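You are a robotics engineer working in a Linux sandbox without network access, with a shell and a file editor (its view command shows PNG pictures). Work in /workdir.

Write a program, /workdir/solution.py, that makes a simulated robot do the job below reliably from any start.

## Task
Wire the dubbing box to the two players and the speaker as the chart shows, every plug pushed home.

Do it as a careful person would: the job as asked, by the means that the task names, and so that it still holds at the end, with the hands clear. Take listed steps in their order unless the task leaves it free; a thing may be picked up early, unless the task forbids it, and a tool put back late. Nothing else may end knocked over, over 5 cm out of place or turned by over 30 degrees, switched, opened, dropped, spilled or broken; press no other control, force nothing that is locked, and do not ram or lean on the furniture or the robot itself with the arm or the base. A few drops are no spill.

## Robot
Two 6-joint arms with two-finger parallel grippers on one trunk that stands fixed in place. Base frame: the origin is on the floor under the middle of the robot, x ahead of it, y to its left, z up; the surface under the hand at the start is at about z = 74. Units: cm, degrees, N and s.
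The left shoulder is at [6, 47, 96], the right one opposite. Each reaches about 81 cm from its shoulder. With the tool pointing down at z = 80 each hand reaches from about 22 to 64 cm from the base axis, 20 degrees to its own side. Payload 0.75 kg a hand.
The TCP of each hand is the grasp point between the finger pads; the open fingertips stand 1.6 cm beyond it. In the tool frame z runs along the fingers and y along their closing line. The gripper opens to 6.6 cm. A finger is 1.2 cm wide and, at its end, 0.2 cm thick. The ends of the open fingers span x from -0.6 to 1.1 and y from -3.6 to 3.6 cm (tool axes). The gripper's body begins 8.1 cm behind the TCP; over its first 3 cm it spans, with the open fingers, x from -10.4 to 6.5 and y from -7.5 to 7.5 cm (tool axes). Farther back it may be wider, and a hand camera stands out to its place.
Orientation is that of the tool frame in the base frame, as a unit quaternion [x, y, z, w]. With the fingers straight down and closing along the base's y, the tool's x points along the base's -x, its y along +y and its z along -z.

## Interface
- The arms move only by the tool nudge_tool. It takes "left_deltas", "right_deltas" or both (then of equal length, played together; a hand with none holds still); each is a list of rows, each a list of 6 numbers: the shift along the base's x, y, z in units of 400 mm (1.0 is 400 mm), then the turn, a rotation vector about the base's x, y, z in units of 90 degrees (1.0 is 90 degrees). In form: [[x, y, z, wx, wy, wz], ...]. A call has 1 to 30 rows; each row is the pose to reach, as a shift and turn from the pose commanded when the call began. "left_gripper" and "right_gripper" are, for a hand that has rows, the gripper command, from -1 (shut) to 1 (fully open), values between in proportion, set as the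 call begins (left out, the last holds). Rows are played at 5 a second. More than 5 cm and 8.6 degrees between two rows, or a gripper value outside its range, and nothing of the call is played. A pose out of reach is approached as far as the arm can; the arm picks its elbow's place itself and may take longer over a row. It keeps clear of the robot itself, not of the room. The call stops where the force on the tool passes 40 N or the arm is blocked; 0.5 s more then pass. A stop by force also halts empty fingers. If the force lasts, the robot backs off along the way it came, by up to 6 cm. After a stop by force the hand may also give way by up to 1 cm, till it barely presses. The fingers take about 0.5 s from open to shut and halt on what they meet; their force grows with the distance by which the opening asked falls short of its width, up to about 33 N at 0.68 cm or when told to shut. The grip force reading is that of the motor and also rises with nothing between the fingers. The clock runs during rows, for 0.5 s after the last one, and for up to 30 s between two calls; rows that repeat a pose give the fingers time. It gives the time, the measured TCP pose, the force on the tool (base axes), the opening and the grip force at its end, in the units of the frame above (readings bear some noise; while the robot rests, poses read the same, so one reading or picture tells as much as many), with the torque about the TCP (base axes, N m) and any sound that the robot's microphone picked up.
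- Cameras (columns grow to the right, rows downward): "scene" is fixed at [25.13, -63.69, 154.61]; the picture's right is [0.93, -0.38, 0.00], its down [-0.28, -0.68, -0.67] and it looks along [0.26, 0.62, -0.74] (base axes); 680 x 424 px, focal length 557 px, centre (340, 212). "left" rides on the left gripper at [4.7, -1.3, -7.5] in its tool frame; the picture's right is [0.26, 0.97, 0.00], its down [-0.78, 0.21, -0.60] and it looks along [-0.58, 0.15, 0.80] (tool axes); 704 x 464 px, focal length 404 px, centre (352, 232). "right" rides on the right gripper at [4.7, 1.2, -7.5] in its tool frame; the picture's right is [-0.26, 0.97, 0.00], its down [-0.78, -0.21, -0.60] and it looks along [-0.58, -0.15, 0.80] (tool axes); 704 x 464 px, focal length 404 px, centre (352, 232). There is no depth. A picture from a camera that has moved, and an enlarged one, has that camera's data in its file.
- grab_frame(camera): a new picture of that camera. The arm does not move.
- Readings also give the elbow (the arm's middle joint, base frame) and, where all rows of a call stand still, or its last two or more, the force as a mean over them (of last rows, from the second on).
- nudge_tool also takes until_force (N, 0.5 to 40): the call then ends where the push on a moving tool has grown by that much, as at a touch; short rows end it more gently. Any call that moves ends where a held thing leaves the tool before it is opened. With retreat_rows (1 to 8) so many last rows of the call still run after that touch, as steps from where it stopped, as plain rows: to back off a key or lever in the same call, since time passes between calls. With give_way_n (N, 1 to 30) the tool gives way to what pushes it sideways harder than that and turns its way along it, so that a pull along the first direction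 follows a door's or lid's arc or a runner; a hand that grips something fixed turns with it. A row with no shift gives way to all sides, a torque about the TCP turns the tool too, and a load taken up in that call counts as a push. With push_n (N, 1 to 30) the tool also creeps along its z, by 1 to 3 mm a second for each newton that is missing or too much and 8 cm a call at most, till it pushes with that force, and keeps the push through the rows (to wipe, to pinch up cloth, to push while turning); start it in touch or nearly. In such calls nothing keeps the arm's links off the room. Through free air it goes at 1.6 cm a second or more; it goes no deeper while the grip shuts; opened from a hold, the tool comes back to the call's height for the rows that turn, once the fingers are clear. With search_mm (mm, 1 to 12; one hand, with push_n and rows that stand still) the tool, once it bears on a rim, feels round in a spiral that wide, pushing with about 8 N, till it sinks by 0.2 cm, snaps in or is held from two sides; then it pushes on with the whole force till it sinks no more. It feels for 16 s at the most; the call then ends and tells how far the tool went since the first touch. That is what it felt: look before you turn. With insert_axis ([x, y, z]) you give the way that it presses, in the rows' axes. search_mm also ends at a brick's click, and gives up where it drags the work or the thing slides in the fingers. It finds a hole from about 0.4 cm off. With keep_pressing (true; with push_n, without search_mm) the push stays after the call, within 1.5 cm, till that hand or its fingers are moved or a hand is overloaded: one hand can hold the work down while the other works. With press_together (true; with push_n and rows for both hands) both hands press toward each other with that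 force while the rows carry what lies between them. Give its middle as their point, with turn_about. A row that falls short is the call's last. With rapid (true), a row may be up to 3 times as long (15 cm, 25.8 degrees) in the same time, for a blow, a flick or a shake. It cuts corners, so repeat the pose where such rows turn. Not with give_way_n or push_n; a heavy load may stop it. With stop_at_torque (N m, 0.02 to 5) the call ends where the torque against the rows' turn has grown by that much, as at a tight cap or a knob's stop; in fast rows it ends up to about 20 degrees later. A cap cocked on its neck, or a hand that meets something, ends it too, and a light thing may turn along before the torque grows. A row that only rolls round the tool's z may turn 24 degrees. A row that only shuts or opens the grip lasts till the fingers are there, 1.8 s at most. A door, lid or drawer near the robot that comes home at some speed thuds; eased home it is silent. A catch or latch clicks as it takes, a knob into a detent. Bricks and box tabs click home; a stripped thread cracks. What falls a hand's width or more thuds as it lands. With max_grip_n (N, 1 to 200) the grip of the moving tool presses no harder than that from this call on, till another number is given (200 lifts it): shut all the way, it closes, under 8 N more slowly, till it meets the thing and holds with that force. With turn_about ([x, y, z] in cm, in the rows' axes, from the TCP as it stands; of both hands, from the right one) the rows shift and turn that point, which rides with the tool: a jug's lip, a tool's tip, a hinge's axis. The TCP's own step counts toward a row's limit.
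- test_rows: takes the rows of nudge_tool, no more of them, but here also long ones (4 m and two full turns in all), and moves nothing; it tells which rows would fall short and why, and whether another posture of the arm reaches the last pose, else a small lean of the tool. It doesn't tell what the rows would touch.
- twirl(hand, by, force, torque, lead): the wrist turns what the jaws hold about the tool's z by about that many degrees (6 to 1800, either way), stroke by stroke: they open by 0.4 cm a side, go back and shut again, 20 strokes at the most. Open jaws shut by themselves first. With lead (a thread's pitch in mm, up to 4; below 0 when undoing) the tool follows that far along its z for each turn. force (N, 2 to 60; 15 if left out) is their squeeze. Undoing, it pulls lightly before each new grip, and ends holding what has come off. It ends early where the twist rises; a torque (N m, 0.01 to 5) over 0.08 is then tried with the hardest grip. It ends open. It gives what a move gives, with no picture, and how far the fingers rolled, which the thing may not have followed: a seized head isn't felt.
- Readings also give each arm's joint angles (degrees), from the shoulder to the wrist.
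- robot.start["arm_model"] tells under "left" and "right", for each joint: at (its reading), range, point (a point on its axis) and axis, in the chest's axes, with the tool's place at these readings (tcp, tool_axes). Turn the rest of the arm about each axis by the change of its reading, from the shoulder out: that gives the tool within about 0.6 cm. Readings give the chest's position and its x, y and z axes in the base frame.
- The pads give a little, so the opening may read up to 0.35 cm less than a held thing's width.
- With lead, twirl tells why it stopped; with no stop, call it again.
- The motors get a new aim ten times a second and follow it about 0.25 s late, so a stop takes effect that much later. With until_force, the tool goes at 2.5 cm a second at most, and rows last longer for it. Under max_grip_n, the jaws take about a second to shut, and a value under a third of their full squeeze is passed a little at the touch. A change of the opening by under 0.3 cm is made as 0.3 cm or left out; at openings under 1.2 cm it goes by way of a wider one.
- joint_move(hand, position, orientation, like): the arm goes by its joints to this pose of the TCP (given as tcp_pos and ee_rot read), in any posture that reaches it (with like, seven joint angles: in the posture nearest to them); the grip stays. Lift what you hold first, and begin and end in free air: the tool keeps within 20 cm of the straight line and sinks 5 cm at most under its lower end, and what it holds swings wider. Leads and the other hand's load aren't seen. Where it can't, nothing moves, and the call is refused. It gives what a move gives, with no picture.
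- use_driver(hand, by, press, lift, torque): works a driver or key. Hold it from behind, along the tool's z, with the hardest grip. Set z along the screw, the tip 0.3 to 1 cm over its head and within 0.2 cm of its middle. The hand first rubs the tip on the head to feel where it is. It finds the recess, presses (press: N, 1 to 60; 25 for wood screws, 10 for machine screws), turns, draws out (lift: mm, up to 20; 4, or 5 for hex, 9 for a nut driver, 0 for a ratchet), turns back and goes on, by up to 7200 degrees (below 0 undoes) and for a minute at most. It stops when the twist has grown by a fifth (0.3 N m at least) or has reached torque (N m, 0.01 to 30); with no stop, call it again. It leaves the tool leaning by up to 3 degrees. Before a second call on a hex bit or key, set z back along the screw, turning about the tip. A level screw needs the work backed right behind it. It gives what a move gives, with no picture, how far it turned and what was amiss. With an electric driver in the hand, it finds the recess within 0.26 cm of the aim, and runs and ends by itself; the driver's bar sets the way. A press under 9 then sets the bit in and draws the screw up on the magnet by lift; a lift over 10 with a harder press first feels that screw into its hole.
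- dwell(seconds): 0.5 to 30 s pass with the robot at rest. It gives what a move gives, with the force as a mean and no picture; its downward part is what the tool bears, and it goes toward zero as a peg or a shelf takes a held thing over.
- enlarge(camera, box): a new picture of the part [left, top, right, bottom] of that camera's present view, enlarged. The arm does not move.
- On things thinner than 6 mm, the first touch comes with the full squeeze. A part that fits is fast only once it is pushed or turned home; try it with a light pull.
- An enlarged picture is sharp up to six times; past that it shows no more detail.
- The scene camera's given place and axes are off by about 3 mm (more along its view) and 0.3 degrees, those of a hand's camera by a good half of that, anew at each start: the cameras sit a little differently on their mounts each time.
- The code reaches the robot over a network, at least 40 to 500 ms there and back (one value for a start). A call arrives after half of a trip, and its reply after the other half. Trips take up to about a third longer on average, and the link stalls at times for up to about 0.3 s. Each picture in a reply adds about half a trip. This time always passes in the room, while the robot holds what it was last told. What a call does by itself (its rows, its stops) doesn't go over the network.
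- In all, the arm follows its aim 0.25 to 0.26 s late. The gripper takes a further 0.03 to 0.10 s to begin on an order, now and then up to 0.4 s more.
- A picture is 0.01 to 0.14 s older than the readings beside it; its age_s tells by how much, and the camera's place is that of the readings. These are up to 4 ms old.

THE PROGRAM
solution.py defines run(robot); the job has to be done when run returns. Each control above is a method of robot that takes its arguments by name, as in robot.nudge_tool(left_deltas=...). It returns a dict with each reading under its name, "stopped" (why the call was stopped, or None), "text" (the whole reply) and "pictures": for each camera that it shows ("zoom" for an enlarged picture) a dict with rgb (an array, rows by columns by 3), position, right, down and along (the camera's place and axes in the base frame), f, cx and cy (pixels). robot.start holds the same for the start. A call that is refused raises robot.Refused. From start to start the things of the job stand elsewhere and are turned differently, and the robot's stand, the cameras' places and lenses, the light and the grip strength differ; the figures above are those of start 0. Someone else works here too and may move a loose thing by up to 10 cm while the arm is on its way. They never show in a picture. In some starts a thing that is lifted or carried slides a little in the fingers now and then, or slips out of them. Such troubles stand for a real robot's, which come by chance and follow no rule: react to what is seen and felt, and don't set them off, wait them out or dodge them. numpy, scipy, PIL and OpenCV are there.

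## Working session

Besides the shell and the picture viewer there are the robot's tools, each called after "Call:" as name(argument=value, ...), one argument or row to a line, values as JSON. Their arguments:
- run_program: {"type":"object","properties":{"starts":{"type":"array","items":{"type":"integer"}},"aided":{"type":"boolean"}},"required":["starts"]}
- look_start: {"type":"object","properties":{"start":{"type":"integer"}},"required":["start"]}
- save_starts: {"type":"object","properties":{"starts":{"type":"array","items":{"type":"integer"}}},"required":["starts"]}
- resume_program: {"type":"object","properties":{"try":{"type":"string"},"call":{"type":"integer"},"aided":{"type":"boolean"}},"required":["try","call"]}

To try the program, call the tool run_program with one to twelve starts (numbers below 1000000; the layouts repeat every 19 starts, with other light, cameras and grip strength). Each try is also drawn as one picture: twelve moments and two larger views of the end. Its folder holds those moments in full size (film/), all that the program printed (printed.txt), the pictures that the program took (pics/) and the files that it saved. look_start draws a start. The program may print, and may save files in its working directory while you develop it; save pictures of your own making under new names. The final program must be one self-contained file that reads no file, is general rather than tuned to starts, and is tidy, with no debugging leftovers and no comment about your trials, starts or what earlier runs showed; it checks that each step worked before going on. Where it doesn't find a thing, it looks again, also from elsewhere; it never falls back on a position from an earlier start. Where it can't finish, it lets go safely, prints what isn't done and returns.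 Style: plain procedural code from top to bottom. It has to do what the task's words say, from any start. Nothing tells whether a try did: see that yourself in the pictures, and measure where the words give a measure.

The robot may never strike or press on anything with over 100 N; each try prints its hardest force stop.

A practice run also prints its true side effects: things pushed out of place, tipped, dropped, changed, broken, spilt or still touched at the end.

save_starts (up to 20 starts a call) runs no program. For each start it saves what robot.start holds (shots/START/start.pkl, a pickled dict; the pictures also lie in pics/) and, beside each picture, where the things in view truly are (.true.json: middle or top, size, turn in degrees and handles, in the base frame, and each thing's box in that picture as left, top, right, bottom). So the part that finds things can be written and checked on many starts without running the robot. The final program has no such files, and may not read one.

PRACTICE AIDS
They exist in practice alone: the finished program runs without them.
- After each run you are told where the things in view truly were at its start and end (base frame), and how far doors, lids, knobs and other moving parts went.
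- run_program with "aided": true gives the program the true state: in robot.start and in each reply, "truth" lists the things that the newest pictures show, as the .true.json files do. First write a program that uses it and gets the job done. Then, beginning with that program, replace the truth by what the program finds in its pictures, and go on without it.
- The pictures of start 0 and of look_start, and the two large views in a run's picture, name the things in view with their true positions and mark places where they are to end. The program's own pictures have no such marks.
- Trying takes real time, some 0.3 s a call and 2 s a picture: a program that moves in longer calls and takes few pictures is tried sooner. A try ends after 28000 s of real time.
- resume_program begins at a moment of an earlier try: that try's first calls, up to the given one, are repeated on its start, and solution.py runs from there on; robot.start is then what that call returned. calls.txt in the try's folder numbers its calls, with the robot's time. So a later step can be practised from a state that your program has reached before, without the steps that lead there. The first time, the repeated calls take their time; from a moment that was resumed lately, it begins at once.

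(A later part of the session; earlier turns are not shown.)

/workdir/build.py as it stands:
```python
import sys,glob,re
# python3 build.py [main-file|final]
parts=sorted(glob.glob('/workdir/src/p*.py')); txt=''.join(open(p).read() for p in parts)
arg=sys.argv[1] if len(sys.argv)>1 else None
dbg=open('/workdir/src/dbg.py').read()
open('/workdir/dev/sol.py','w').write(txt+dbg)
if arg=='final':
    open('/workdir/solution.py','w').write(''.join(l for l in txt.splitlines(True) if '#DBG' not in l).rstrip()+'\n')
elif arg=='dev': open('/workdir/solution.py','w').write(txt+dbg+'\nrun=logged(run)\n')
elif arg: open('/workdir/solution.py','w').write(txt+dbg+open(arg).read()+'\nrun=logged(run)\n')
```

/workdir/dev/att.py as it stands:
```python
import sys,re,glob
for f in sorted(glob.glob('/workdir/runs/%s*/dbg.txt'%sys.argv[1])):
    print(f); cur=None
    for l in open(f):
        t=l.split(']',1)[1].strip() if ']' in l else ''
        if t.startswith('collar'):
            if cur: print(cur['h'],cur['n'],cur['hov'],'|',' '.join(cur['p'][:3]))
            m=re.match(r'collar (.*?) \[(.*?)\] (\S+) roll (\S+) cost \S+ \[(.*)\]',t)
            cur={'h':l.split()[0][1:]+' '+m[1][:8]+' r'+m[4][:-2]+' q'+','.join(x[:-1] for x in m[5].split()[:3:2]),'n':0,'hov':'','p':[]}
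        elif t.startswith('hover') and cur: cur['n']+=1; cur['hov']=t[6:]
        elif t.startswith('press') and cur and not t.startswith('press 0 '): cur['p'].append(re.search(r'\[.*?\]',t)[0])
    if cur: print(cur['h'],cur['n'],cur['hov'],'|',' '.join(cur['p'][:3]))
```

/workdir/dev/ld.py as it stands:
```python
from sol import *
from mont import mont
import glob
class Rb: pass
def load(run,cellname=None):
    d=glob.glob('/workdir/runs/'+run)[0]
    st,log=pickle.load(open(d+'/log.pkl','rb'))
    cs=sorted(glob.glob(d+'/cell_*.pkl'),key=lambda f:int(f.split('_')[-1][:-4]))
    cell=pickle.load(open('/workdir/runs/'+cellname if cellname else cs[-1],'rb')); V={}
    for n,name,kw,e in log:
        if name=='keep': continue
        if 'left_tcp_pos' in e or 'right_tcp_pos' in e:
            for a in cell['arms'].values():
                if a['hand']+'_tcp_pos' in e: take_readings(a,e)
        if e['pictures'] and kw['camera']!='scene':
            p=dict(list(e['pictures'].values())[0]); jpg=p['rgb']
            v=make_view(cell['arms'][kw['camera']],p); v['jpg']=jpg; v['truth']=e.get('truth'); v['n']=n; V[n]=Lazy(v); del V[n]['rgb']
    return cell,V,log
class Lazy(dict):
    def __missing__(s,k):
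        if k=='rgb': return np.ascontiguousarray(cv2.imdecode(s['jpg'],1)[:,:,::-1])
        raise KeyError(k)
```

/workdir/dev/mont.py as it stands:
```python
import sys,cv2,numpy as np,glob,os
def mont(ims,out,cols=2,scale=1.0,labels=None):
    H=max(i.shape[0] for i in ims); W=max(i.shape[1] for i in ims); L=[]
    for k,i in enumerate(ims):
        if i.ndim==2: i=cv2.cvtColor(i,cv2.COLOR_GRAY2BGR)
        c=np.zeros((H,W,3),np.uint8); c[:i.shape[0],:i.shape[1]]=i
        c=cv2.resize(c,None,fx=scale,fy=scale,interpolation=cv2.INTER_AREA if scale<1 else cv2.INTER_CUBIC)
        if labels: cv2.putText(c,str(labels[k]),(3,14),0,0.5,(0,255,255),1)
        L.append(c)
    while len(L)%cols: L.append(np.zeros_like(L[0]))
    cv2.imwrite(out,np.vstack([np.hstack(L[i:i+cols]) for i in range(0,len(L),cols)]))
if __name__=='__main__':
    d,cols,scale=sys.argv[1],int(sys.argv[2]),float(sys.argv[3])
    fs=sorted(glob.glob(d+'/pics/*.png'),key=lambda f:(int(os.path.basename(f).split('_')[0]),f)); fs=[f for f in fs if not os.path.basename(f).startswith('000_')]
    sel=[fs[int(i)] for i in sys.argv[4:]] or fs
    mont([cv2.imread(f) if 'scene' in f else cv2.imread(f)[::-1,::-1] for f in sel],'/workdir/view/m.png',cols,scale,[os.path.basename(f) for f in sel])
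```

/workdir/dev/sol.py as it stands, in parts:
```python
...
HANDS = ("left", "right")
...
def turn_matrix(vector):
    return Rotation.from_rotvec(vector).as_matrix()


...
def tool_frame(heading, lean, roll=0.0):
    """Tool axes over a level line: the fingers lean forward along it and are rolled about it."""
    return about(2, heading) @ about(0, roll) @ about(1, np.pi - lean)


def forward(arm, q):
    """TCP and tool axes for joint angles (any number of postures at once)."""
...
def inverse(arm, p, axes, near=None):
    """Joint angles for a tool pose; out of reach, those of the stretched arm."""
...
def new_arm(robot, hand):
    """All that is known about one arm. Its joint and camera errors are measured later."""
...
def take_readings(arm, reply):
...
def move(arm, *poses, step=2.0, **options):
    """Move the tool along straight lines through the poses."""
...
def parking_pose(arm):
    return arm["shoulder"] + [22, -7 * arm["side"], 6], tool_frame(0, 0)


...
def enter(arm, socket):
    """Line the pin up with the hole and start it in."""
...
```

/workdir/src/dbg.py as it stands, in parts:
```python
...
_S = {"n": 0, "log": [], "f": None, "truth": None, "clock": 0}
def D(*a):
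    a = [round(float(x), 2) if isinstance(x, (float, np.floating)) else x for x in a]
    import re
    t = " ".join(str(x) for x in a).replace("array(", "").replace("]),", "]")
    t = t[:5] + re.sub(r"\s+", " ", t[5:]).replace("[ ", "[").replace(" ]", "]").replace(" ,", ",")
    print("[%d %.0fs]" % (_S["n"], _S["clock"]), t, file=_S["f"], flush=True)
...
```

```bash
cd /workdir/dev && cat > lag.py <<'E'
from ld import *
import sys
def series(run):
    d=glob.glob('/workdir/runs/'+run)[0]
    st,log=pickle.load(open(d+'/log.pkl','rb'))
    rb=Rb(); rb.start=st; arms={h:new_arm(rb,h) for h in HANDS}
    cmd={h:forward(arms[h],arms[h]['read']) for h in HANDS}; out=[]; seg={h:0 for h in HANDS}
    for n,name,kw,e in log:
        if name!='nudge_tool': continue
        for h in HANDS:
            a=arms[h]; before=a['read']; take_readings(a,e)
            if h+'_deltas' in kw:
                rows=np.array(kw[h+'_deltas']); p,R=cmd[h]
                qs=[inverse(a,p,R,a['read'])]+[inverse(a,p+r[:3]*40,turn_matrix(r[3:]*np.pi/2)@R,a['read']) for r in rows]
                cmd[h]=(p+rows[-1,:3]*40,turn_matrix(rows[-1,3:]*np.pi/2)@R)
                out.append(dict(n=n,h=h,qs=np.array(qs),before=before,read=a['read'],stopped=e['stopped'],seg=seg[h],F=a['force'],T=a['torque'],open=a['opening'],text=e['text'] if e['stopped'] else '',shoulder=a['shoulder']))
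            if e['stopped']: cmd[h]=forward(a,a['read']); seg[h]+=1
    return out
if __name__=='__main__':
    for s in sys.argv[1:]: pickle.dump(series(s),open('/tmp/ser_%s.pkl'%s,'wb'))
E
python3 lag.py 013_start0 013_start1 013_start13 013_start8; cat plot.py; python3 - <<'E'
import pickle,numpy as np
np.set_printoptions(precision=2,suppress=True,linewidth=200)
S=pickle.load(open('/tmp/ser_013_start1.pkl','rb'))
for s in S:
    if 50<s['n']<84 or 120<s['n']<141: print(s['n'],len(s['qs'])-1,'dcmd',np.degrees(s['qs'][-1]-s['qs'][0]),'dread',np.degrees(s['read']-s['before']),'lag',np.degrees(s['qs'][-1]-s['read']))
E
```

```text
import numpy as np,cv2
COL=[(200,0,0),(0,0,220),(0,150,0),(150,0,150),(0,130,200),(90,90,90)]
def panel(series,W=800,H=260,title='',dots=True,lines=True):
    im=np.full((H,W,3),255,np.uint8)
    series=[(np.arange(len(s)),np.asarray(s)) if not isinstance(s,tuple) else s for s in series]
    X=np.concatenate([s[0] for s in series]);Y=np.concatenate([s[1] for s in series])
    x0,x1,y0,y1=X.min(),X.max()+1e-9,Y.min(),Y.max()+1e-9
    f=lambda x,y:np.stack([45+(np.asarray(x)-x0)/(x1-x0)*(W-55),H-18-(np.asarray(y)-y0)/(y1-y0)*(H-30)],-1).astype(np.int32)
    def ticks(a,b):
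        s=10**np.floor(np.log10((b-a)/4)); s*=[m for m in(1,2,5,10) if (b-a)/(s*m)<10][0]; return np.arange(np.ceil(a/s),b/s)*s
    for t in ticks(y0,y1): p=f(x0,t); cv2.line(im,(45,int(p[1])),(W,int(p[1])),(220,220,220)); cv2.putText(im,'%g'%round(t,6),(2,int(p[1])+4),0,.35,(0,0,0))
    for t in ticks(x0,x1): p=f(t,y0); cv2.line(im,(int(p[0]),0),(int(p[0]),H-18),(220,220,220)); cv2.putText(im,'%g'%round(t,6),(int(p[0])-8,H-4),0,.35,(0,0,0))
    for (x,y),c in zip(series,COL*5):
        P=f(x,y)
        if lines: cv2.polylines(im,[P],False,c,1,cv2.LINE_AA)
        if dots:
            for p in P: cv2.circle(im,(int(p[0]),int(p[1])),2,c,-1)
    cv2.putText(im,title,(50,12),0,.45,(0,0,0)); return im
def grid(ps,cols,out='/workdir/view/p.png'):
    while len(ps)%cols: ps.append(np.full_like(ps[0],255))
    cv2.imwrite(out,np.vstack([np.hstack(ps[i:i+cols]) for i in range(0,len(ps),cols)]))
51 27 dcmd [ 22.94  14.01 -26.85 -34.82 -15.51 164.22] dread [ 22.86  11.21 -23.63 -35.68 -18.99 164.61] lag [-0.03  1.14 -2.89  0.57  1.37 -0.39]
52 3 dcmd [-2.25  3.59 -3.03  2.58 -3.65 -2.82] dread [-1.99  4.07 -3.73  2.3  -3.17 -2.13] lag [-0.29  0.66 -2.2   0.86  0.88 -1.08]
55 2 dcmd [-1.15  0.51 -1.95  1.15  1.31 -2.09] dread [-1.17  0.46 -1.74  1.54  1.02 -2.55] lag [-0.27  0.71 -2.41  0.47  1.17 -0.62]
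56 2 dcmd [ 0.54 -1.24  0.78 -0.14 -0.12  0.21] dread [ 0.    0.01 -0.02  0.25 -0.15 -0.15] lag [ 0.27 -0.54 -1.62  0.08  1.2  -0.25]
57 2 dcmd [ 0.07 -0.19  0.22 -0.18  0.    0.14] dread [ 0.04 -0.    0.02 -0.16  0.06  0.14] lag [ 0.3  -0.74 -1.42  0.06  1.14 -0.25]
58 2 dcmd [ 0.05 -0.19  0.2  -0.11 -0.04  0.03] dread [ 0.03 -0.07  0.37 -0.07 -0.12  0.2 ] lag [ 0.32 -0.86 -1.59  0.02  1.22 -0.42]
59 2 dcmd [ 0.03 -0.1  -0.59 -0.13  0.1  -0.26] dread [ 0.22 -0.15  0.17 -0.79  0.06  0.02] lag [ 0.13 -0.81 -2.35  0.69  1.26 -0.7 ]
60 2 dcmd [-0.55 -0.   -0.46  0.25  0.02 -0.05] dread [-0.03  0.03 -0.5   0.67  0.2  -0.47] lag [-0.39 -0.84 -2.3   0.26  1.08 -0.28]
61 4 dcmd [-1.02  2.54 -3.11  0.31  1.31 -1.04] dread [-0.32  0.83 -2.5   0.74  2.07 -1.07] lag [-1.1   0.86 -2.91 -0.17  0.31 -0.25]
62 4 dcmd [ 0.76 -0.52  0.4   0.43  0.85 -0.  ] dread [-0.   -0.09  0.21  0.04 -0.19  0.21] lag [-0.34  0.44 -2.72  0.21  1.35 -0.46]
64 4 dcmd [ 1.37 -3.06  4.7  -1.46 -2.52  2.47] dread [ 0.7  -1.73  3.45 -1.1  -2.04  1.56] lag [ 0.33 -0.89 -1.47 -0.15  0.86  0.44]
65 2 dcmd [ 0.69  1.59  0.51 -0.7  -0.91  1.19] dread [ 0.78  0.04  0.62 -1.12 -1.19  1.78] lag [ 0.24  0.66 -1.58  0.27  1.13 -0.15]
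68 2 dcmd [-2.38  1.27 -3.75  4.34  3.13 -5.92] dread [-2.19  1.24 -3.04  4.22  2.99 -5.52] lag [ 0.05  0.69 -2.3   0.39  1.27 -0.55]
69 2 dcmd [ 0.66  0.02  0.76  0.07  0.01 -0.14] dread [ 0.34  0.18  0.16  0.22  0.4  -0.15] lag [ 0.38  0.52 -1.69  0.25  0.87 -0.54]
70 2 dcmd [ 0.   -1.06 -0.84 -0.09 -0.13 -0.04] dread [ 0.07  0.01 -0.32 -0.23 -0.28 -0.26] lag [ 0.31 -0.54 -2.22  0.39  1.02 -0.33]
71 2 dcmd [-0.5  -0.09  0.82  0.1  -0.06  0.27] dread [-0.09  0.02 -0.1   0.54  0.36 -0.07] lag [-0.09 -0.66 -1.29 -0.05  0.6   0.02]
72 3 dcmd [-0.93  2.64 -3.72  0.06  1.35 -1.06] dread [-0.04  1.51 -3.2   0.42  2.04 -0.97] lag [-0.98  0.47 -1.81 -0.41 -0.09 -0.08]
73 4 dcmd [0.85 0.07 0.1  0.55 0.97 0.02] dread [ 0.03  0.02 -0.01 -0.18  0.07  0.25] lag [-0.16  0.52 -1.7   0.32  0.81 -0.3 ]
75 4 dcmd [ 1.4  -3.13  4.62 -1.47 -2.83  2.41] dread [ 1.19 -1.31  3.66 -1.47 -2.37  2.17] lag [ 0.06 -1.3  -0.74  0.31  0.36 -0.06]
76 2 dcmd [ 0.54 -0.05  0.92 -0.46 -0.86  0.85] dread [ 0.38 -0.21  1.18 -0.37 -1.23  0.62] lag [ 0.23 -1.15 -1.    0.22  0.73  0.17]
79 2 dcmd [-2.58  2.4  -4.62  4.28  4.3  -5.1 ] dread [-2.15  0.88 -4.1   4.4   4.3  -4.73] lag [-0.2   0.38 -1.51  0.11  0.72 -0.21]
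80 2 dcmd [-0.01 -0.02  0.91 -0.09 -0.16 -0.08] dread [ 0.02 -0.07  0.97  0.06 -0.9  -0.07] lag [-0.23  0.43 -1.57 -0.04  1.46 -0.22]
81 2 dcmd [-0.03  0.17 -0.92 -0.09  0.35 -0.05] dread [-0.01  0.15 -0.68 -0.03  1.11  0.16] lag [-0.24  0.44 -1.81 -0.11  0.7  -0.43]
82 4 dcmd [-0.93  1.69 -3.59  0.    1.47 -0.95] dread [-0.5   1.   -1.88  0.27  0.42 -1.31] lag [-0.68  1.13 -3.53 -0.37  1.75 -0.07]
83 2 dcmd [-0.45 -0.11 -0.17 -0.61 -0.3   0.18] dread [ 0.    0.27 -0.62 -0.31  0.4  -0.03] lag [-1.13  0.74 -3.08 -0.67  1.05  0.14]
121 3 dcmd [ 2.07  5.85 -5.17 -2.02 -2.27  2.73] dread [ 2.06  5.67 -4.87 -1.8  -2.24  2.39] lag [-0.04  1.   -2.8  -0.82  1.18  0.88]
124 2 dcmd [ 1.3  -1.56 -0.97 -0.9   0.01  2.22] dread [ 1.14  0.05 -0.62 -0.64 -0.27  1.52] lag [ 0.12 -0.61 -3.16 -1.08  1.45  1.58]
125 2 dcmd [ 0.07 -0.67  0.11 -0.12  0.15  0.3 ] dread [ 0.01 -0.36 -0.61 -0.77  0.54  1.1 ] lag [ 0.18 -0.92 -2.44 -0.42  1.06  0.77]
126 2 dcmd [ 0.11 -0.3   0.86  0.24 -0.21 -0.34] dread [ 0.17 -0.32  0.29  0.18 -0.52  0.12] lag [ 0.13 -0.9  -1.87 -0.36  1.38  0.31]
127 2 dcmd [ 0.   -0.14  0.11  0.11  0.13 -0.28] dread [ 0.01 -0.24  0.37  0.1  -0.1  -0.14] lag [ 0.12 -0.8  -2.13 -0.36  1.61  0.17]
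128 2 dcmd [ 0.   -0.   -0.69  0.08  0.18 -0.11] dread [ 0.08 -0.02 -0.08 -0.06  0.12  0.18] lag [ 0.05 -0.79 -2.75 -0.22  1.66 -0.12]
129 2 dcmd [-0.5  -0.11  0.53  0.15  0.05 -0.26] dread [-0.01 -0.13  0.12  0.57  0.06 -1.1 ] lag [-0.45 -0.77 -2.34 -0.63  1.65  0.72]
130 3 dcmd [ 1.47  2.44 -3.42 -1.05  0.63  2.55] dread [-0.13  0.64 -2.13 -1.27  1.06  1.86] lag [ 1.15  1.03 -3.64 -0.41  1.23  1.41]
131 4 dcmd [-1.07 -0.62  0.74 -0.03  0.35 -0.89] dread [-0.13  0.02 -0.05  0.45  0.3  -0.44] lag [ 0.21  0.39 -2.85 -0.89  1.28  0.96]
133 3 dcmd [-1.24 -2.45  3.14  1.04 -0.31 -2.01] dread [-0.87 -0.94  1.71  0.78  0.09 -1.57] lag [-0.17 -1.13 -1.42 -0.64  0.89  0.52]
134 2 dcmd [-0.52  1.68  0.95  1.24 -0.8  -1.99] dread [-0.33 -0.06  1.57  1.67 -1.13 -2.29] lag [-0.35  0.61 -2.05 -1.07  1.21  0.81]
137 2 dcmd [ 1.8   0.02 -1.37 -1.59 -0.37  3.02] dread [ 1.32  0.1  -0.55 -1.68 -0.45  2.31] lag [ 0.13  0.54 -2.87 -0.97  1.3   1.52]
138 2 dcmd [ 0.02 -0.82 -0.15 -0.12 -0.03  0.37] dread [ 0.01 -0.01 -0.18 -0.48 -0.2   0.8 ] lag [ 0.15 -0.28 -2.84 -0.62  1.47  1.09]
139 2 dcmd [ 0.02 -0.29  0.65  0.16  0.07  0.  ] dread [ 0.   -0.08  0.14  0.28 -0.01 -0.08] lag [ 0.16 -0.49 -2.33 -0.74  1.55  1.18]
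140 3 dcmd [ 1.04  2.44 -3.5  -0.96  0.64  2.24] dread [ 0.17  0.79 -2.26 -1.44  0.81  2.42] lag [ 1.03  1.17 -3.56 -0.26  1.38  1.  ]
```

```bash
cd /workdir && cat > dev/e3.py <<'E'

def run(robot):
    arms={h:new_arm(robot,h) for h in HANDS}
    move(arms['left'],parking_pose(arms['left']),step=3.5)
    a=arms['right']
    base=np.array([46.,2,88]); R=tool_frame(0,np.radians(25))
    for name,opt in (('plain',{}),('give',{'give_way_n':30}),('until',{'until_force':40}),('rapid',{'rapid':True}),('torque',{'stop_at_torque':5}),('about',{'turn_about':[0,0,0]})):
        move(a,(base-[2,0,0],R),(base,R),step=3.0)
        D('mode',name,np.degrees(a['read']))
        for d,rows,cnt in (((0,0,0),2,5),((0.002,0,0),2,5),((0.2,0,0),1,8),((0.2,0,0),3,8)):
            P=[forward(a,a['read'])[0]];Q=[a['read']];t0=_S['clock']
            try:
              for i in range(cnt):
                take_readings(a,robot.nudge_tool(right_deltas=[[d[0]/40,d[1]/40,d[2]/40,0,0,0]]*rows,**opt))
                P.append(forward(a,a['read'])[0]);Q.append(a['read'])
            except robot.Refused as e: D('refused',e); continue
            dP=np.diff(P,axis=0)-d
            D(name,d,rows,'t',(_S['clock']-t0)/cnt,'mean',dP.mean(0),'sd',dP.std(0).round(3).tolist(),'qsd',np.degrees(np.diff(Q,axis=0).std(0)))
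        D(a['told'][-300:])
        # bring the book-keeping of the aim back in line
        p,ax=forward(a,a['aim']); a['aim']=inverse(a,p+[3.21,0,0],ax,a['aim'])
E
python3 build.py dev/e3.py
```

```text
(no output)
```

Call:
run_program(
  starts=[1],
  aided=true,
)

```text
start 1: the program ran to its end; ended at 183 s after 163 calls; force stops 0; side effects: none; picture: runs/014_start1/film.png
truly, at the start (base frame, cm): green lead middle [28.3, 4.2, 74.3]; green plug middle [25.9, 25.5, 74.6], turned 3.0 degrees; green plug middle [29.9, 25.6, 74.6], turned 3.0 degrees; white lead middle [42.1, -24.5, 74.3]; white plug middle [34.3, -12.9, 74.6], turned 27.0 degrees; white plug middle [37.8, -11.1, 74.6], turned 27.0 degrees; red lead middle [50.3, -27.8, 74.9]; red plug middle [43.6, -20.8, 74.6], turned 27.0 degrees; red plug middle [47.1, -19.0, 74.6], turned 28.0 degrees; yellow lead middle [31.2, -31.1, 74.4]; yellow plug middle [30.6, -21.3, 74.8], turned -1.0 degrees; yellow plug middle [34.8, -22.0, 74.6], turned -11.0 degrees; blue lead middle [44.3, 11.9, 74.3]; blue plug middle [43.5, 26.1, 74.6], turned -2.0 degrees; blue plug middle [47.5, 25.9, 74.6], turned -3.0 degrees; orange lead middle [46.4, 18.2, 74.4]
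truly, at the end (base frame, cm): green lead middle [28.3, 4.2, 74.3]; green plug middle [25.9, 25.5, 74.6], turned 3.0 degrees; green plug middle [29.9, 25.6, 74.6], turned 3.0 degrees; white lead middle [42.1, -24.5, 74.3]; white plug middle [34.3, -12.9, 74.6], turned 27.0 degrees; white plug middle [37.8, -11.1, 74.6], turned 27.0 degrees; red lead middle [50.3, -27.8, 74.9]; red plug middle [43.6, -20.8, 74.6], turned 27.0 degrees; red plug middle [47.1, -19.0, 74.6], turned 28.0 degrees; yellow lead middle [31.2, -31.1, 74.4]; yellow plug middle [30.6, -21.3, 74.8], turned -1.0 degrees; yellow plug middle [34.8, -22.0, 74.6], turned -11.0 degrees; blue lead middle [44.3, 11.9, 74.3]; blue plug middle [43.5, 26.1, 74.6], turned -2.0 degrees; blue plug middle [47.5, 25.9, 74.6], turned -3.0 degrees; orange lead middle [46.4, 18.2, 74.4]
```

```bash
cd /workdir; cat runs/014*/dbg.txt | cut -c1-330
```

```text
[2 5s] mode plain [57. 67.75 26.48 -21.97 73.17 61.08]
[7 11s] plain (0, 0, 0) 2 t 1.08 mean [0. 0.01 0.] sd [0.005, 0.004, 0.005] qsd [0.01 0.06 0.11 0.02 0.09 0.02]
[12 16s] plain (0.002, 0, 0) 2 t 1.1 mean [0. 0.01 -0.] sd [0.005, 0.008, 0.006] qsd [0.01 0.02 0.05 0. 0.03 0.01]
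[20 24s] plain (0.2, 0, 0) 1 t 0.92 mean [-0.05 0. -0.03] sd [0.076, 0.066, 0.07] qsd [0.07 0.32 0.55 0.07 0.24 0.14]
[28 33s] plain (0.2, 0, 0) 3 t 1.24 mean [-0.03 0.02 0.03] sd [0.089, 0.082, 0.134] qsd [0.07 0.83 1.83 0.08 0.82 0.32]
[28 33s] 102.53] right hand out of reach, approached as far as the arm can: row 1 (row 1: the arm is stretched; short by 0.3 cm and 0.0 degrees) right joints allow a turn about the tool's z of: [120.0, -230.0] chest position: [-0.02, -0.0, 96.0] chest axes: [[1.0, 0.0, 0.0], [0.0, 1.0, 0.0], [0.0, 0.0, 1.0]]
[29 35s] mode give [56.88 67.91 25.44 -21.59 74.24 60.64]
[34 40s] give (0, 0, 0) 2 t 1.1 mean [0.02 0.03 0.06] sd [0.031, 0.044, 0.111] qsd [0.01 0.06 0.22 0.02 0.1 0.02]
[39 46s] give (0.002, 0, 0) 2 t 1.1 mean [-0. 0.01 -0.] sd [0.0, 0.005, 0.005] qsd [0. 0.02 0.03 0. 0.01 0.]
[47 53s] give (0.2, 0, 0) 1 t 0.91 mean [-0.04 0.03 -0.] sd [0.082, 0.068, 0.055] qsd [0.09 0.25 0.48 0.08 0.22 0.15]
[55 63s] give (0.2, 0, 0) 3 t 1.26 mean [-0.03 -0.04 -0.11] sd [0.067, 0.123, 0.29] qsd [0.08 0.83 1.76 0.11 0.81 0.34]
[55 63s] _opening: 6.6 right_grasp_force: 0.1 right_joint angles: [54.7, 68.2, 0.0, 15.1, -20.1, 82.8, 54.2] right_elbow: [23.4, -22.47, 101.61] right joints allow a turn about the tool's z of: [120.0, -230.0] chest position: [-0.02, -0.0, 96.0] chest axes: [[1.0, 0.0, 0.0], [0.0, 1.0, 0.0], [0.0, 0.0, 1.0]]
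[56 65s] mode until [56.8 68.31 25.19 -21.67 74.22 60.84]
[61 70s] until (0, 0, 0) 2 t 1.1 mean [0.01 0.03 0.05] sd [0.012, 0.041, 0.095] qsd [0.01 0.07 0.04 0.01 0.07 0.06]
[66 76s] until (0.002, 0, 0) 2 t 1.08 mean [0. 0. -0.01] sd [0.008, 0.005, 0.015] qsd [0.01 0.05 0.08 0.02 0.07 0.01]
[74 83s] until (0.2, 0, 0) 1 t 0.91 mean [-0.02 0.04 -0.01] sd [0.099, 0.058, 0.021] qsd [0.11 0.3 0.59 0.09 0.28 0.19]
[82 93s] until (0.2, 0, 0) 3 t 1.25 mean [-0.06 -0.03 -0.01] sd [0.072, 0.09, 0.163] qsd [0.06 1.14 2.27 0.09 1.11 0.45]
[82 93s] _opening: 6.6 right_grasp_force: 0.0 right_joint angles: [54.8, 69.2, 0.0, 12.4, -20.3, 84.1, 54.4] right_elbow: [23.42, -22.39, 101.1] right joints allow a turn about the tool's z of: [120.0, -230.0] chest position: [-0.02, -0.0, 96.0] chest axes: [[1.0, 0.0, 0.0], [0.0, 1.0, 0.0], [0.0, 0.0, 1.0]]
[83 95s] mode rapid [56.8 68.32 25.26 -21.78 73.32 60.58]
[88 100s] rapid (0, 0, 0) 2 t 1.08 mean [0. 0.01 0.] sd [0.005, 0.004, 0.004] qsd [0.01 0.03 0.07 0.05 0.05 0.04]
[93 106s] rapid (0.002, 0, 0) 2 t 1.1 mean [-0. 0.01 -0.] sd [0.004, 0.012, 0.0] qsd [0. 0.05 0.1 0. 0.05 0.02]
[101 113s] rapid (0.2, 0, 0) 1 t 0.93 mean [-0.06 0.04 -0.01] sd [0.079, 0.097, 0.052] qsd [0.09 0.41 0.82 0.05 0.42 0.1]
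[109 123s] rapid (0.2, 0, 0) 3 t 1.24 mean [-0.05 -0.01 -0.02] sd [0.129, 0.125, 0.321] qsd [0.09 0.99 2.28 0.13 0.95 0.41]
[109 123s] right_opening: 6.6 right_grasp_force: 0.0 right_joint angles: [54.9, 69.3, 0.0, 12.7, -19.9, 83.3, 53.7] right_elbow: [23.39, -22.31, 101.0] right joints allow a turn about the tool's z of: [0.0, 0.0] chest position: [-0.02, -0.0, 96.0] chest axes: [[1.0, 0.0, 0.0], [0.0, 1.0, 0.0], [0.0, 0.0, 1.0]]
[110 124s] mode torque [57.18 69.97 22.92 -21.47 74.78 60.97]
[115 130s] torque (0, 0, 0) 2 t 1.08 mean [0.01 0.01 0.] sd [0.005, 0.004, 0.004] qsd [0.01 0.06 0.12 0.02 0.1 0.02]
[120 135s] torque (0.002, 0, 0) 2 t 1.1 mean [0. 0. -0.] sd [0.004, 0.004, 0.004] qsd [0. 0.02 0.04 0. 0.02 0.01]
[128 142s] torque (0.2, 0, 0) 1 t 0.9 mean [-0.04 0.01 0.02] sd [0.076, 0.118, 0.065] qsd [0.1 0.49 1.04 0.06 0.51 0.22]
[136 152s] torque (0.2, 0, 0) 3 t 1.24 mean [-0.08 -0.01 -0.01] sd [0.104, 0.129, 0.729] qsd [0.08 1.69 2.64 0.19 1.21 0.53]
[136 152s] 
right_opening: 6.6 right_grasp_force: 0.0 right_joint angles: [55.2, 69.2, 0.0, 13.2, -20.1, 83.7, 54.5] right_elbow: [23.2, -22.19, 101.1] right joints allow a turn about the tool's z of: [0.0, 0.0] chest position: [-0.02, -0.0, 96.0] chest axes: [[1.0, 0.0, 0.0], [0.0, 1.0, 0.0], [0.0, 0.0, 1.0]]
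[137 154s] mode about [56.77 68.99 23.48 -21.27 74.66 59.89]
[142 160s] about (0, 0, 0) 2 t 1.1 mean [0. 0.01 0.] sd [0.004, 0.005, 0.0] qsd [0.01 0.05 0.09 0.02 0.08 0.01]
[147 165s] about (0.002, 0, 0) 2 t 1.08 mean [0. 0. -0.] sd [0.004, 0.005, 0.005] qsd [0. 0.02 0.03 0. 0.01 0.01]
[155 172s] about (0.2, 0, 0) 1 t 0.95 mean [-0.02 0.03 -0.02] sd [0.075, 0.084, 0.058] qsd [0.08 0.42 0.85 0.06 0.43 0.16]
[163 183s] about (0.2, 0, 0) 3 t 1.27 mean [-0.09 -0.03 -0.02] sd [0.092, 0.072, 0.492] qsd [0.07 0.64 1.91 0.09 1.04 0.34]
[163 183s] 
right_opening: 6.6 right_grasp_force: 0.0 right_joint angles: [54.9, 68.5, 0.0, 13.9, -19.8, 83.4, 53.7] right_elbow: [23.3, -22.39, 101.4] right joints allow a turn about the tool's z of: [0.0, 0.0] chest position: [-0.02, -0.0, 96.0] chest axes: [[1.0, 0.0, 0.0], [0.0, 1.0, 0.0], [0.0, 0.0, 1.0]]
```

```bash
cd /workdir
cat > dev/seg.sh <<'E'
#!/bin/bash
awk -v a=$2 -v b=$3 '{n=substr($1,2)+0; if(n>=a&&n<=b) print}' /workdir/runs/$1/dbg.txt | grep -v "${4:-zzzz}" | sed -E 's/ [0-9]+s\]/]/; s/ \(the readings are from after the stop\)//; s/; the commanded pose is now the measured one//; s/the force on the tool passed its limit/FORCE/' | cut -c1-${W:-170}
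E
chmod +x dev/seg.sh; for r in "73 82" "454 464" "526 540" "575 584" "696 705" "728 740" "907 918" "992 1001"; do dev/seg.sh 013_start0 $r hover; echo; done; dev/seg.sh 013_start1 558 570 hover; echo;  dev/seg.sh 013_start8 149 161 hover
```

```text
[73]     press 1.5 [0.38 0.05 -0.16] [-16.07 -13.75 4.3]
[74]     press 4 [0.43 0.02 -0.14] [-4.47 -2.84 -0.1]
[75]     press 7 [0.71 -0.05 -0.03] [-3.52 2.47 -3.3]
[76]     press 6.0 [0.9 -0.03 -0.01] [-19.36 -15.28 4.4]
[77]     press 10.0 [1.08 0.05 -0.05] [-27.22 -19.56 5.]
[78]     press 14.0 [1.25 0.1 -0.09] [-28.8 -21.17 6.2]
[79]    !! right ['heard: snap'] [54.96 0.7 79.41]
[79]     press 18.0 [1.75 0.04 -0.04] [-23.08 -12.52 1.8]
[80]    !! right ['stopped in row 3 (right hand): FORCE at 40 N'] [55.12 0.8 79.41]
[80]     press 20.0 [1.92 0.14 -0.03] [6.43 7.86 1.8]
[82]   held [0.68 -0.09 1.05] lean 24.24 skew -0.01 match 1.0 open 1.16
[82]   HOME right red 3 0 True [1.39 0.06 0.03]

[454]     press 1.5 [0.48 0.01 -0.] [-10.46 -3.74 2.6]
[455]     press 4 [0.55 -0.01 0.02] [-9.64 -2.65 1.5]
[456]     press 7 [0.81 0.03 0.1] [-8.93 -1.56 0.5]
[457]     press 6.0 [0.9 0.03 0.06] [-21.11 -6.97 2.6]
[458]     press 10.0 [1.09 -0.01 0.02] [-21.68 -5.16 2.3]
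[459]     press 14.0 [1.4 0.09 0.06] [-23.17 -4.53 0.4]
[460]    !! right ['heard: snap'] [53.64 -28.68 79.74]
[460]     press 16.0 [1.74 0.26 0.05] [-27. -6.37 -0.3]
[461]     press 18.0 [2.19 0.59 0.06] [-26.28 -5.09 -1.7]
[463]   held [0.15 -0.11 1.43] lean 24.88 skew -0.02 match 1.0 open 1.16
[463]   HOME right yellow 9 0 True [2.15 0.58 -0.06]

[526]     press 1.5 [0.32 -0.02 0.] [-11.11 -9.11 1.2]
[527]     press 4 [0.46 -0. -0.01] [-6.99 -1.57 -0.2]
[528]     press 7 [0.62 0.01 0.1] [-9.46 -3.79 -0.8]
[529]     press 6.0 [0.76 -0.02 0.11] [-17.39 -11.47 0.6]
[530]     press 10.0 [0.87 -0.03 0.09] [-24.77 -13.54 -0.1]
[531]     press 14.0 [0.91 -0.03 0.1] [-27.09 -11.66 1.6]
[532]     press 18.0 [1.1 0.04 0.13] [-32.95 -15.91 0.4]
[533]    !! right ['stopped in row 3 (right hand): FORCE at 40 N'] [54.04 -14.68 79.57]
[533]     press 22.0 [1.32 0.1 0.19] [1.47 2.71 1.2]
[535]   held [0.09 -0.11 1.33] lean 27.37 skew -0.0 match 1.0 open 1.16
[535]   HOME right blue 7 0 False [1.12 0.04 -0.04]
[536]     press 0 [-0.04 -0.44 0.09] [18.2 10.77 -8.8]
[538]   held [0.07 -0.1 1.35] lean 29.16 skew 0.02 match 1.0 open 1.16
[539]   collar port 5 [-0.52 -0.47 -0.18] 0.26 roll 0.0 cost 1.02 [41. 53. 72. -31. 37. 64.]

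[575]     press 1.5 [0.41 0.02 0.07] [-11.22 -8.81 3.1]
[576]     press 4 [0.58 0.01 0.08] [-10.45 -5.5 0.7]
[577]     press 6.0 [0.68 0.01 0.08] [-18.5 -10.58 2.1]
[578]     press 10.0 [0.78 -0.01 0.12] [-19.81 -9.59 1.2]
[579]     press 14.0 [1.67 -0.44 0.21] [-17.41 -9.27 -2.2]
[580]    !! right ['heard: snap'] [54.04 -15.7 79.35]
[580]     press 16.0 [2.08 -0.5 0.21] [-25.69 -11.64 -0.4]
[581]     press 18.0 [2.2 -0.28 0.16] [-31.37 -14.4 -0.5]
[583]   held [-0.02 -0.1 1.1] lean 26.02 skew -0.0 match 1.0 open 1.16
[583]   HOME right blue 7 0 True [2.16 -0.24 0.06]

[696]     press 1.5 [0.44 -0.01 -0.05] [-14. -10.83 3.6]
[697]     press 4 [0.5 -0.01 -0.03] [-0.55 4.9 -1.7]
[698]     press 7 [0.72 -0.02 0.02] [-0.75 4.89 -4.8]
[699]     press 6.0 [0.89 -0.02 -0.03] [-20.86 -14.4 4.2]
[700]     press 10.0 [1.16 0.03 -0.05] [-24.47 -14.03 3.7]
[701]    !! right ['heard: snap'] [53.94 -11.29 79.2]
[701]     press 12.0 [1.53 0.13 -0.02] [-26.16 -15.15 4.1]
[702]     press 14.0 [1.86 0.47 0.] [-24.98 -13.14 1.1]
[704]   held [-0.14 -0.1 1.07] lean 25.27 skew -0.0 match 0.96 open 1.16
[704]   HOME right orange 6 2 True [1.74 0.49 -0.01]

[728]     press 1.5 [0.43 0.04 0.06] [-13.25 -3.29 4.6]
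[729]     press 4 [0.6 0.03 0.08] [-10.65 -3.23 2.5]
[730]     press 6.0 [0.7 -0.01 0.07] [-18.46 -3.41 2.5]
[731]     press 10.0 [0.78 0.02 0.08] [-22.55 -2.94 4.4]
[732]     press 14.0 [1.09 0.09 0.17] [-20.2 0.42 4.4]
[733]     press 16.0 [1.17 0.09 0.17] [-32.39 -5.29 3.7]
[734]     press 20.0 [1.44 0.09 0.24] [-33.89 -5.37 0.7]
[735]     press 22.0 [2.27 0.34 0.72] [-26.05 -3.09 -1.8]
[736]    !! right ['stopped in row 1 (right hand): the held thing left the tool'] [54.51 -36.51 80.62]
[736]     press 24.0 [2.87 0.8 1.3] [0.02 1.1 1.6]
[738]   held [-0.56 -0.01 1.01] lean -33.31 skew -0.03 match 0.48 open 0.0
[738]   HOME right orange 11 0 False [1.21 1.4 3.73]
[739]     press 0 [-0.93 1.59 3.87] [-19.29 -5.5 2.8]
[739]   can't plug inf False
[739]  LOST

[907]     press 1.5 [0.45 0.02 -0.06] [-15.02 12.46 3.9]
[908]     press 4 [0.53 0.05 -0.04] [-6.24 4.14 1.8]
[909]     press 7 [0.63 0.05 -0.04] [-16.61 11.44 3.2]
[910]     press 6.0 [0.92 0.04 -0.08] [-21.74 14.59 6.3]
[911]     press 8.0 [1.05 -0.05 -0.14] [-24.35 15.97 6.5]
[912]    !! left ['stopped in row 3 (left hand): FORCE at 40 N'] [54.25 -6.43 78.98]
[912]     press 12.0 [1.21 -0.13 -0.23] [1.01 -0.99 3.6]
[914]   held [0.14 0.11 1.26] lean 20.01 skew 0.01 match 1.0 open 1.16
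[914]   HOME left green 5 0 False [1.09 0.05 -0.02]
[915]     press 0 [0.45 0.78 0.1] [20.36 -17.31 -8.9]
[917]   held [0.12 0.11 1.31] lean 22.17 skew -0.0 match 1.0 open 1.16
[918]   collar port 3 [0.22 0.2 -0.53] 0.23 roll -45.0 cost 5.34 [-44. 73. 41. -35. 22. -26.]

[992]     press 1.5 [0.51 -0.04 0.03] [-11.52 -8.61 3.9]
[993]     press 4 [0.79 -0.04 0.01] [-1.81 1.38 2.9]
[994]     press 6.0 [0.93 -0.02 -0.07] [-20.86 -14.7 3.2]
[995]     press 10.0 [1.02 0.02 -0.14] [-25.85 -15.65 5.]
[996]     press 14.0 [1.45 0.09 -0.03] [-28.44 -16.57 2.]
[997]    !! right ['heard: snap'] [53.58 -6.54 79.48]
[997]     press 16.0 [1.72 0.09 -0.] [-34.03 -18.62 3.4]
[998]    !! right ['stopped in row 3 (right hand): FORCE at 40 N'] [53.89 -6.47 79.47]
[998]     press 18.0 [2.02 0.16 -0.02] [2.78 2.13 1.5]
[1000]   held [-0.31 -0.13 1.4] lean 15.43 skew -0.02 match 1.0 open 1.19
[1000]   HOME right green 5 1 True [1.66 0.06 0.03]

[558]     press 1.5 [0.31 -0.01 -0.01] [-7.36 5.64 1.]
[559]     press 4 [0.51 -0.01 -0.] [-7.45 5.35 0.9]
[560]     press 7 [0.65 -0.03 0.03] [-9.01 4.69 -1.1]
[561]     press 6.0 [0.88 -0.03 0.06] [-16.17 11.32 3.8]
[562]     press 8.0 [0.92 -0.06 0.06] [-16.27 8.63 1.8]
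[563]     press 12.0 [1.14 -0.3 0.06] [-17.21 8.29 0.2]
[564]     press 14.0 [1.72 -0.55 0.1] [-17.08 8.04 -1.6]
[565]     press 16.0 [1.89 -0.6 0.02] [-26. 14.38 1.6]
[566]    !! left ['heard: snap'] [54.41 24.27 79.36]
[566]     press 20.0 [2.24 -0.63 0.02] [-29.06 15.33 1.4]
[567]    !! left ['stopped in row 3 (left hand): FORCE at 40 N'] [54.41 24.34 79.36]
[567]     press 22.0 [2.27 -0.58 0.03] [-0.09 1.39 1.6]
[569]   held [-0.68 0.13 1.8] lean 24.21 skew 0.03 match 0.96 open 1.18
[569]   HOME left green 0 0 True [2.28 -0.42 -0.02]

[149]     press 1.5 [0.32 0.01 -0.] [-10.61 -10.69 2.8]
[150]     press 4 [0.44 0.05 0.] [-8.04 -3.72 2.7]
[151]     press 7 [0.59 0.03 0.03] [-13.11 -10.36 1.]
[152]     press 6.0 [0.74 0.02 0.02] [-16.63 -12.63 1.7]
[153]     press 10.0 [0.89 0.06 0.01] [-19.93 -12.69 0.9]
[154]     press 14.0 [1.04 0.06 0.1] [-19.27 -7. 3.1]
[155]     press 18.0 [1.12 0.11 0.15] [-32.8 -18.96 0.8]
[156]    !! right ['stopped in row 3 (right hand): FORCE at 40 N'] [48.33 -4.79 79.8]
[156]     press 22.0 [1.23 0.03 0.19] [-3.64 -3.46 0.]
[158]   held [-0.52 -0.01 1.72] lean 22.17 skew -0.01 match 0.76 open 1.15
[158]   HOME right red 2 5 False [1.12 -0.03 -0.02]
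[159]     press 0 [0.65 -0.52 0.07] [21.66 15.68 -9.7]
[159]   lay at [34.16 -2. 75.1] [90. 0.] cost 1.88
[159]    way 2 0 3 0.2
[160]    !! right ['stopped in row 4 (right hand): the held thing left the tool'] [43.53 -4.87 82.17]
```

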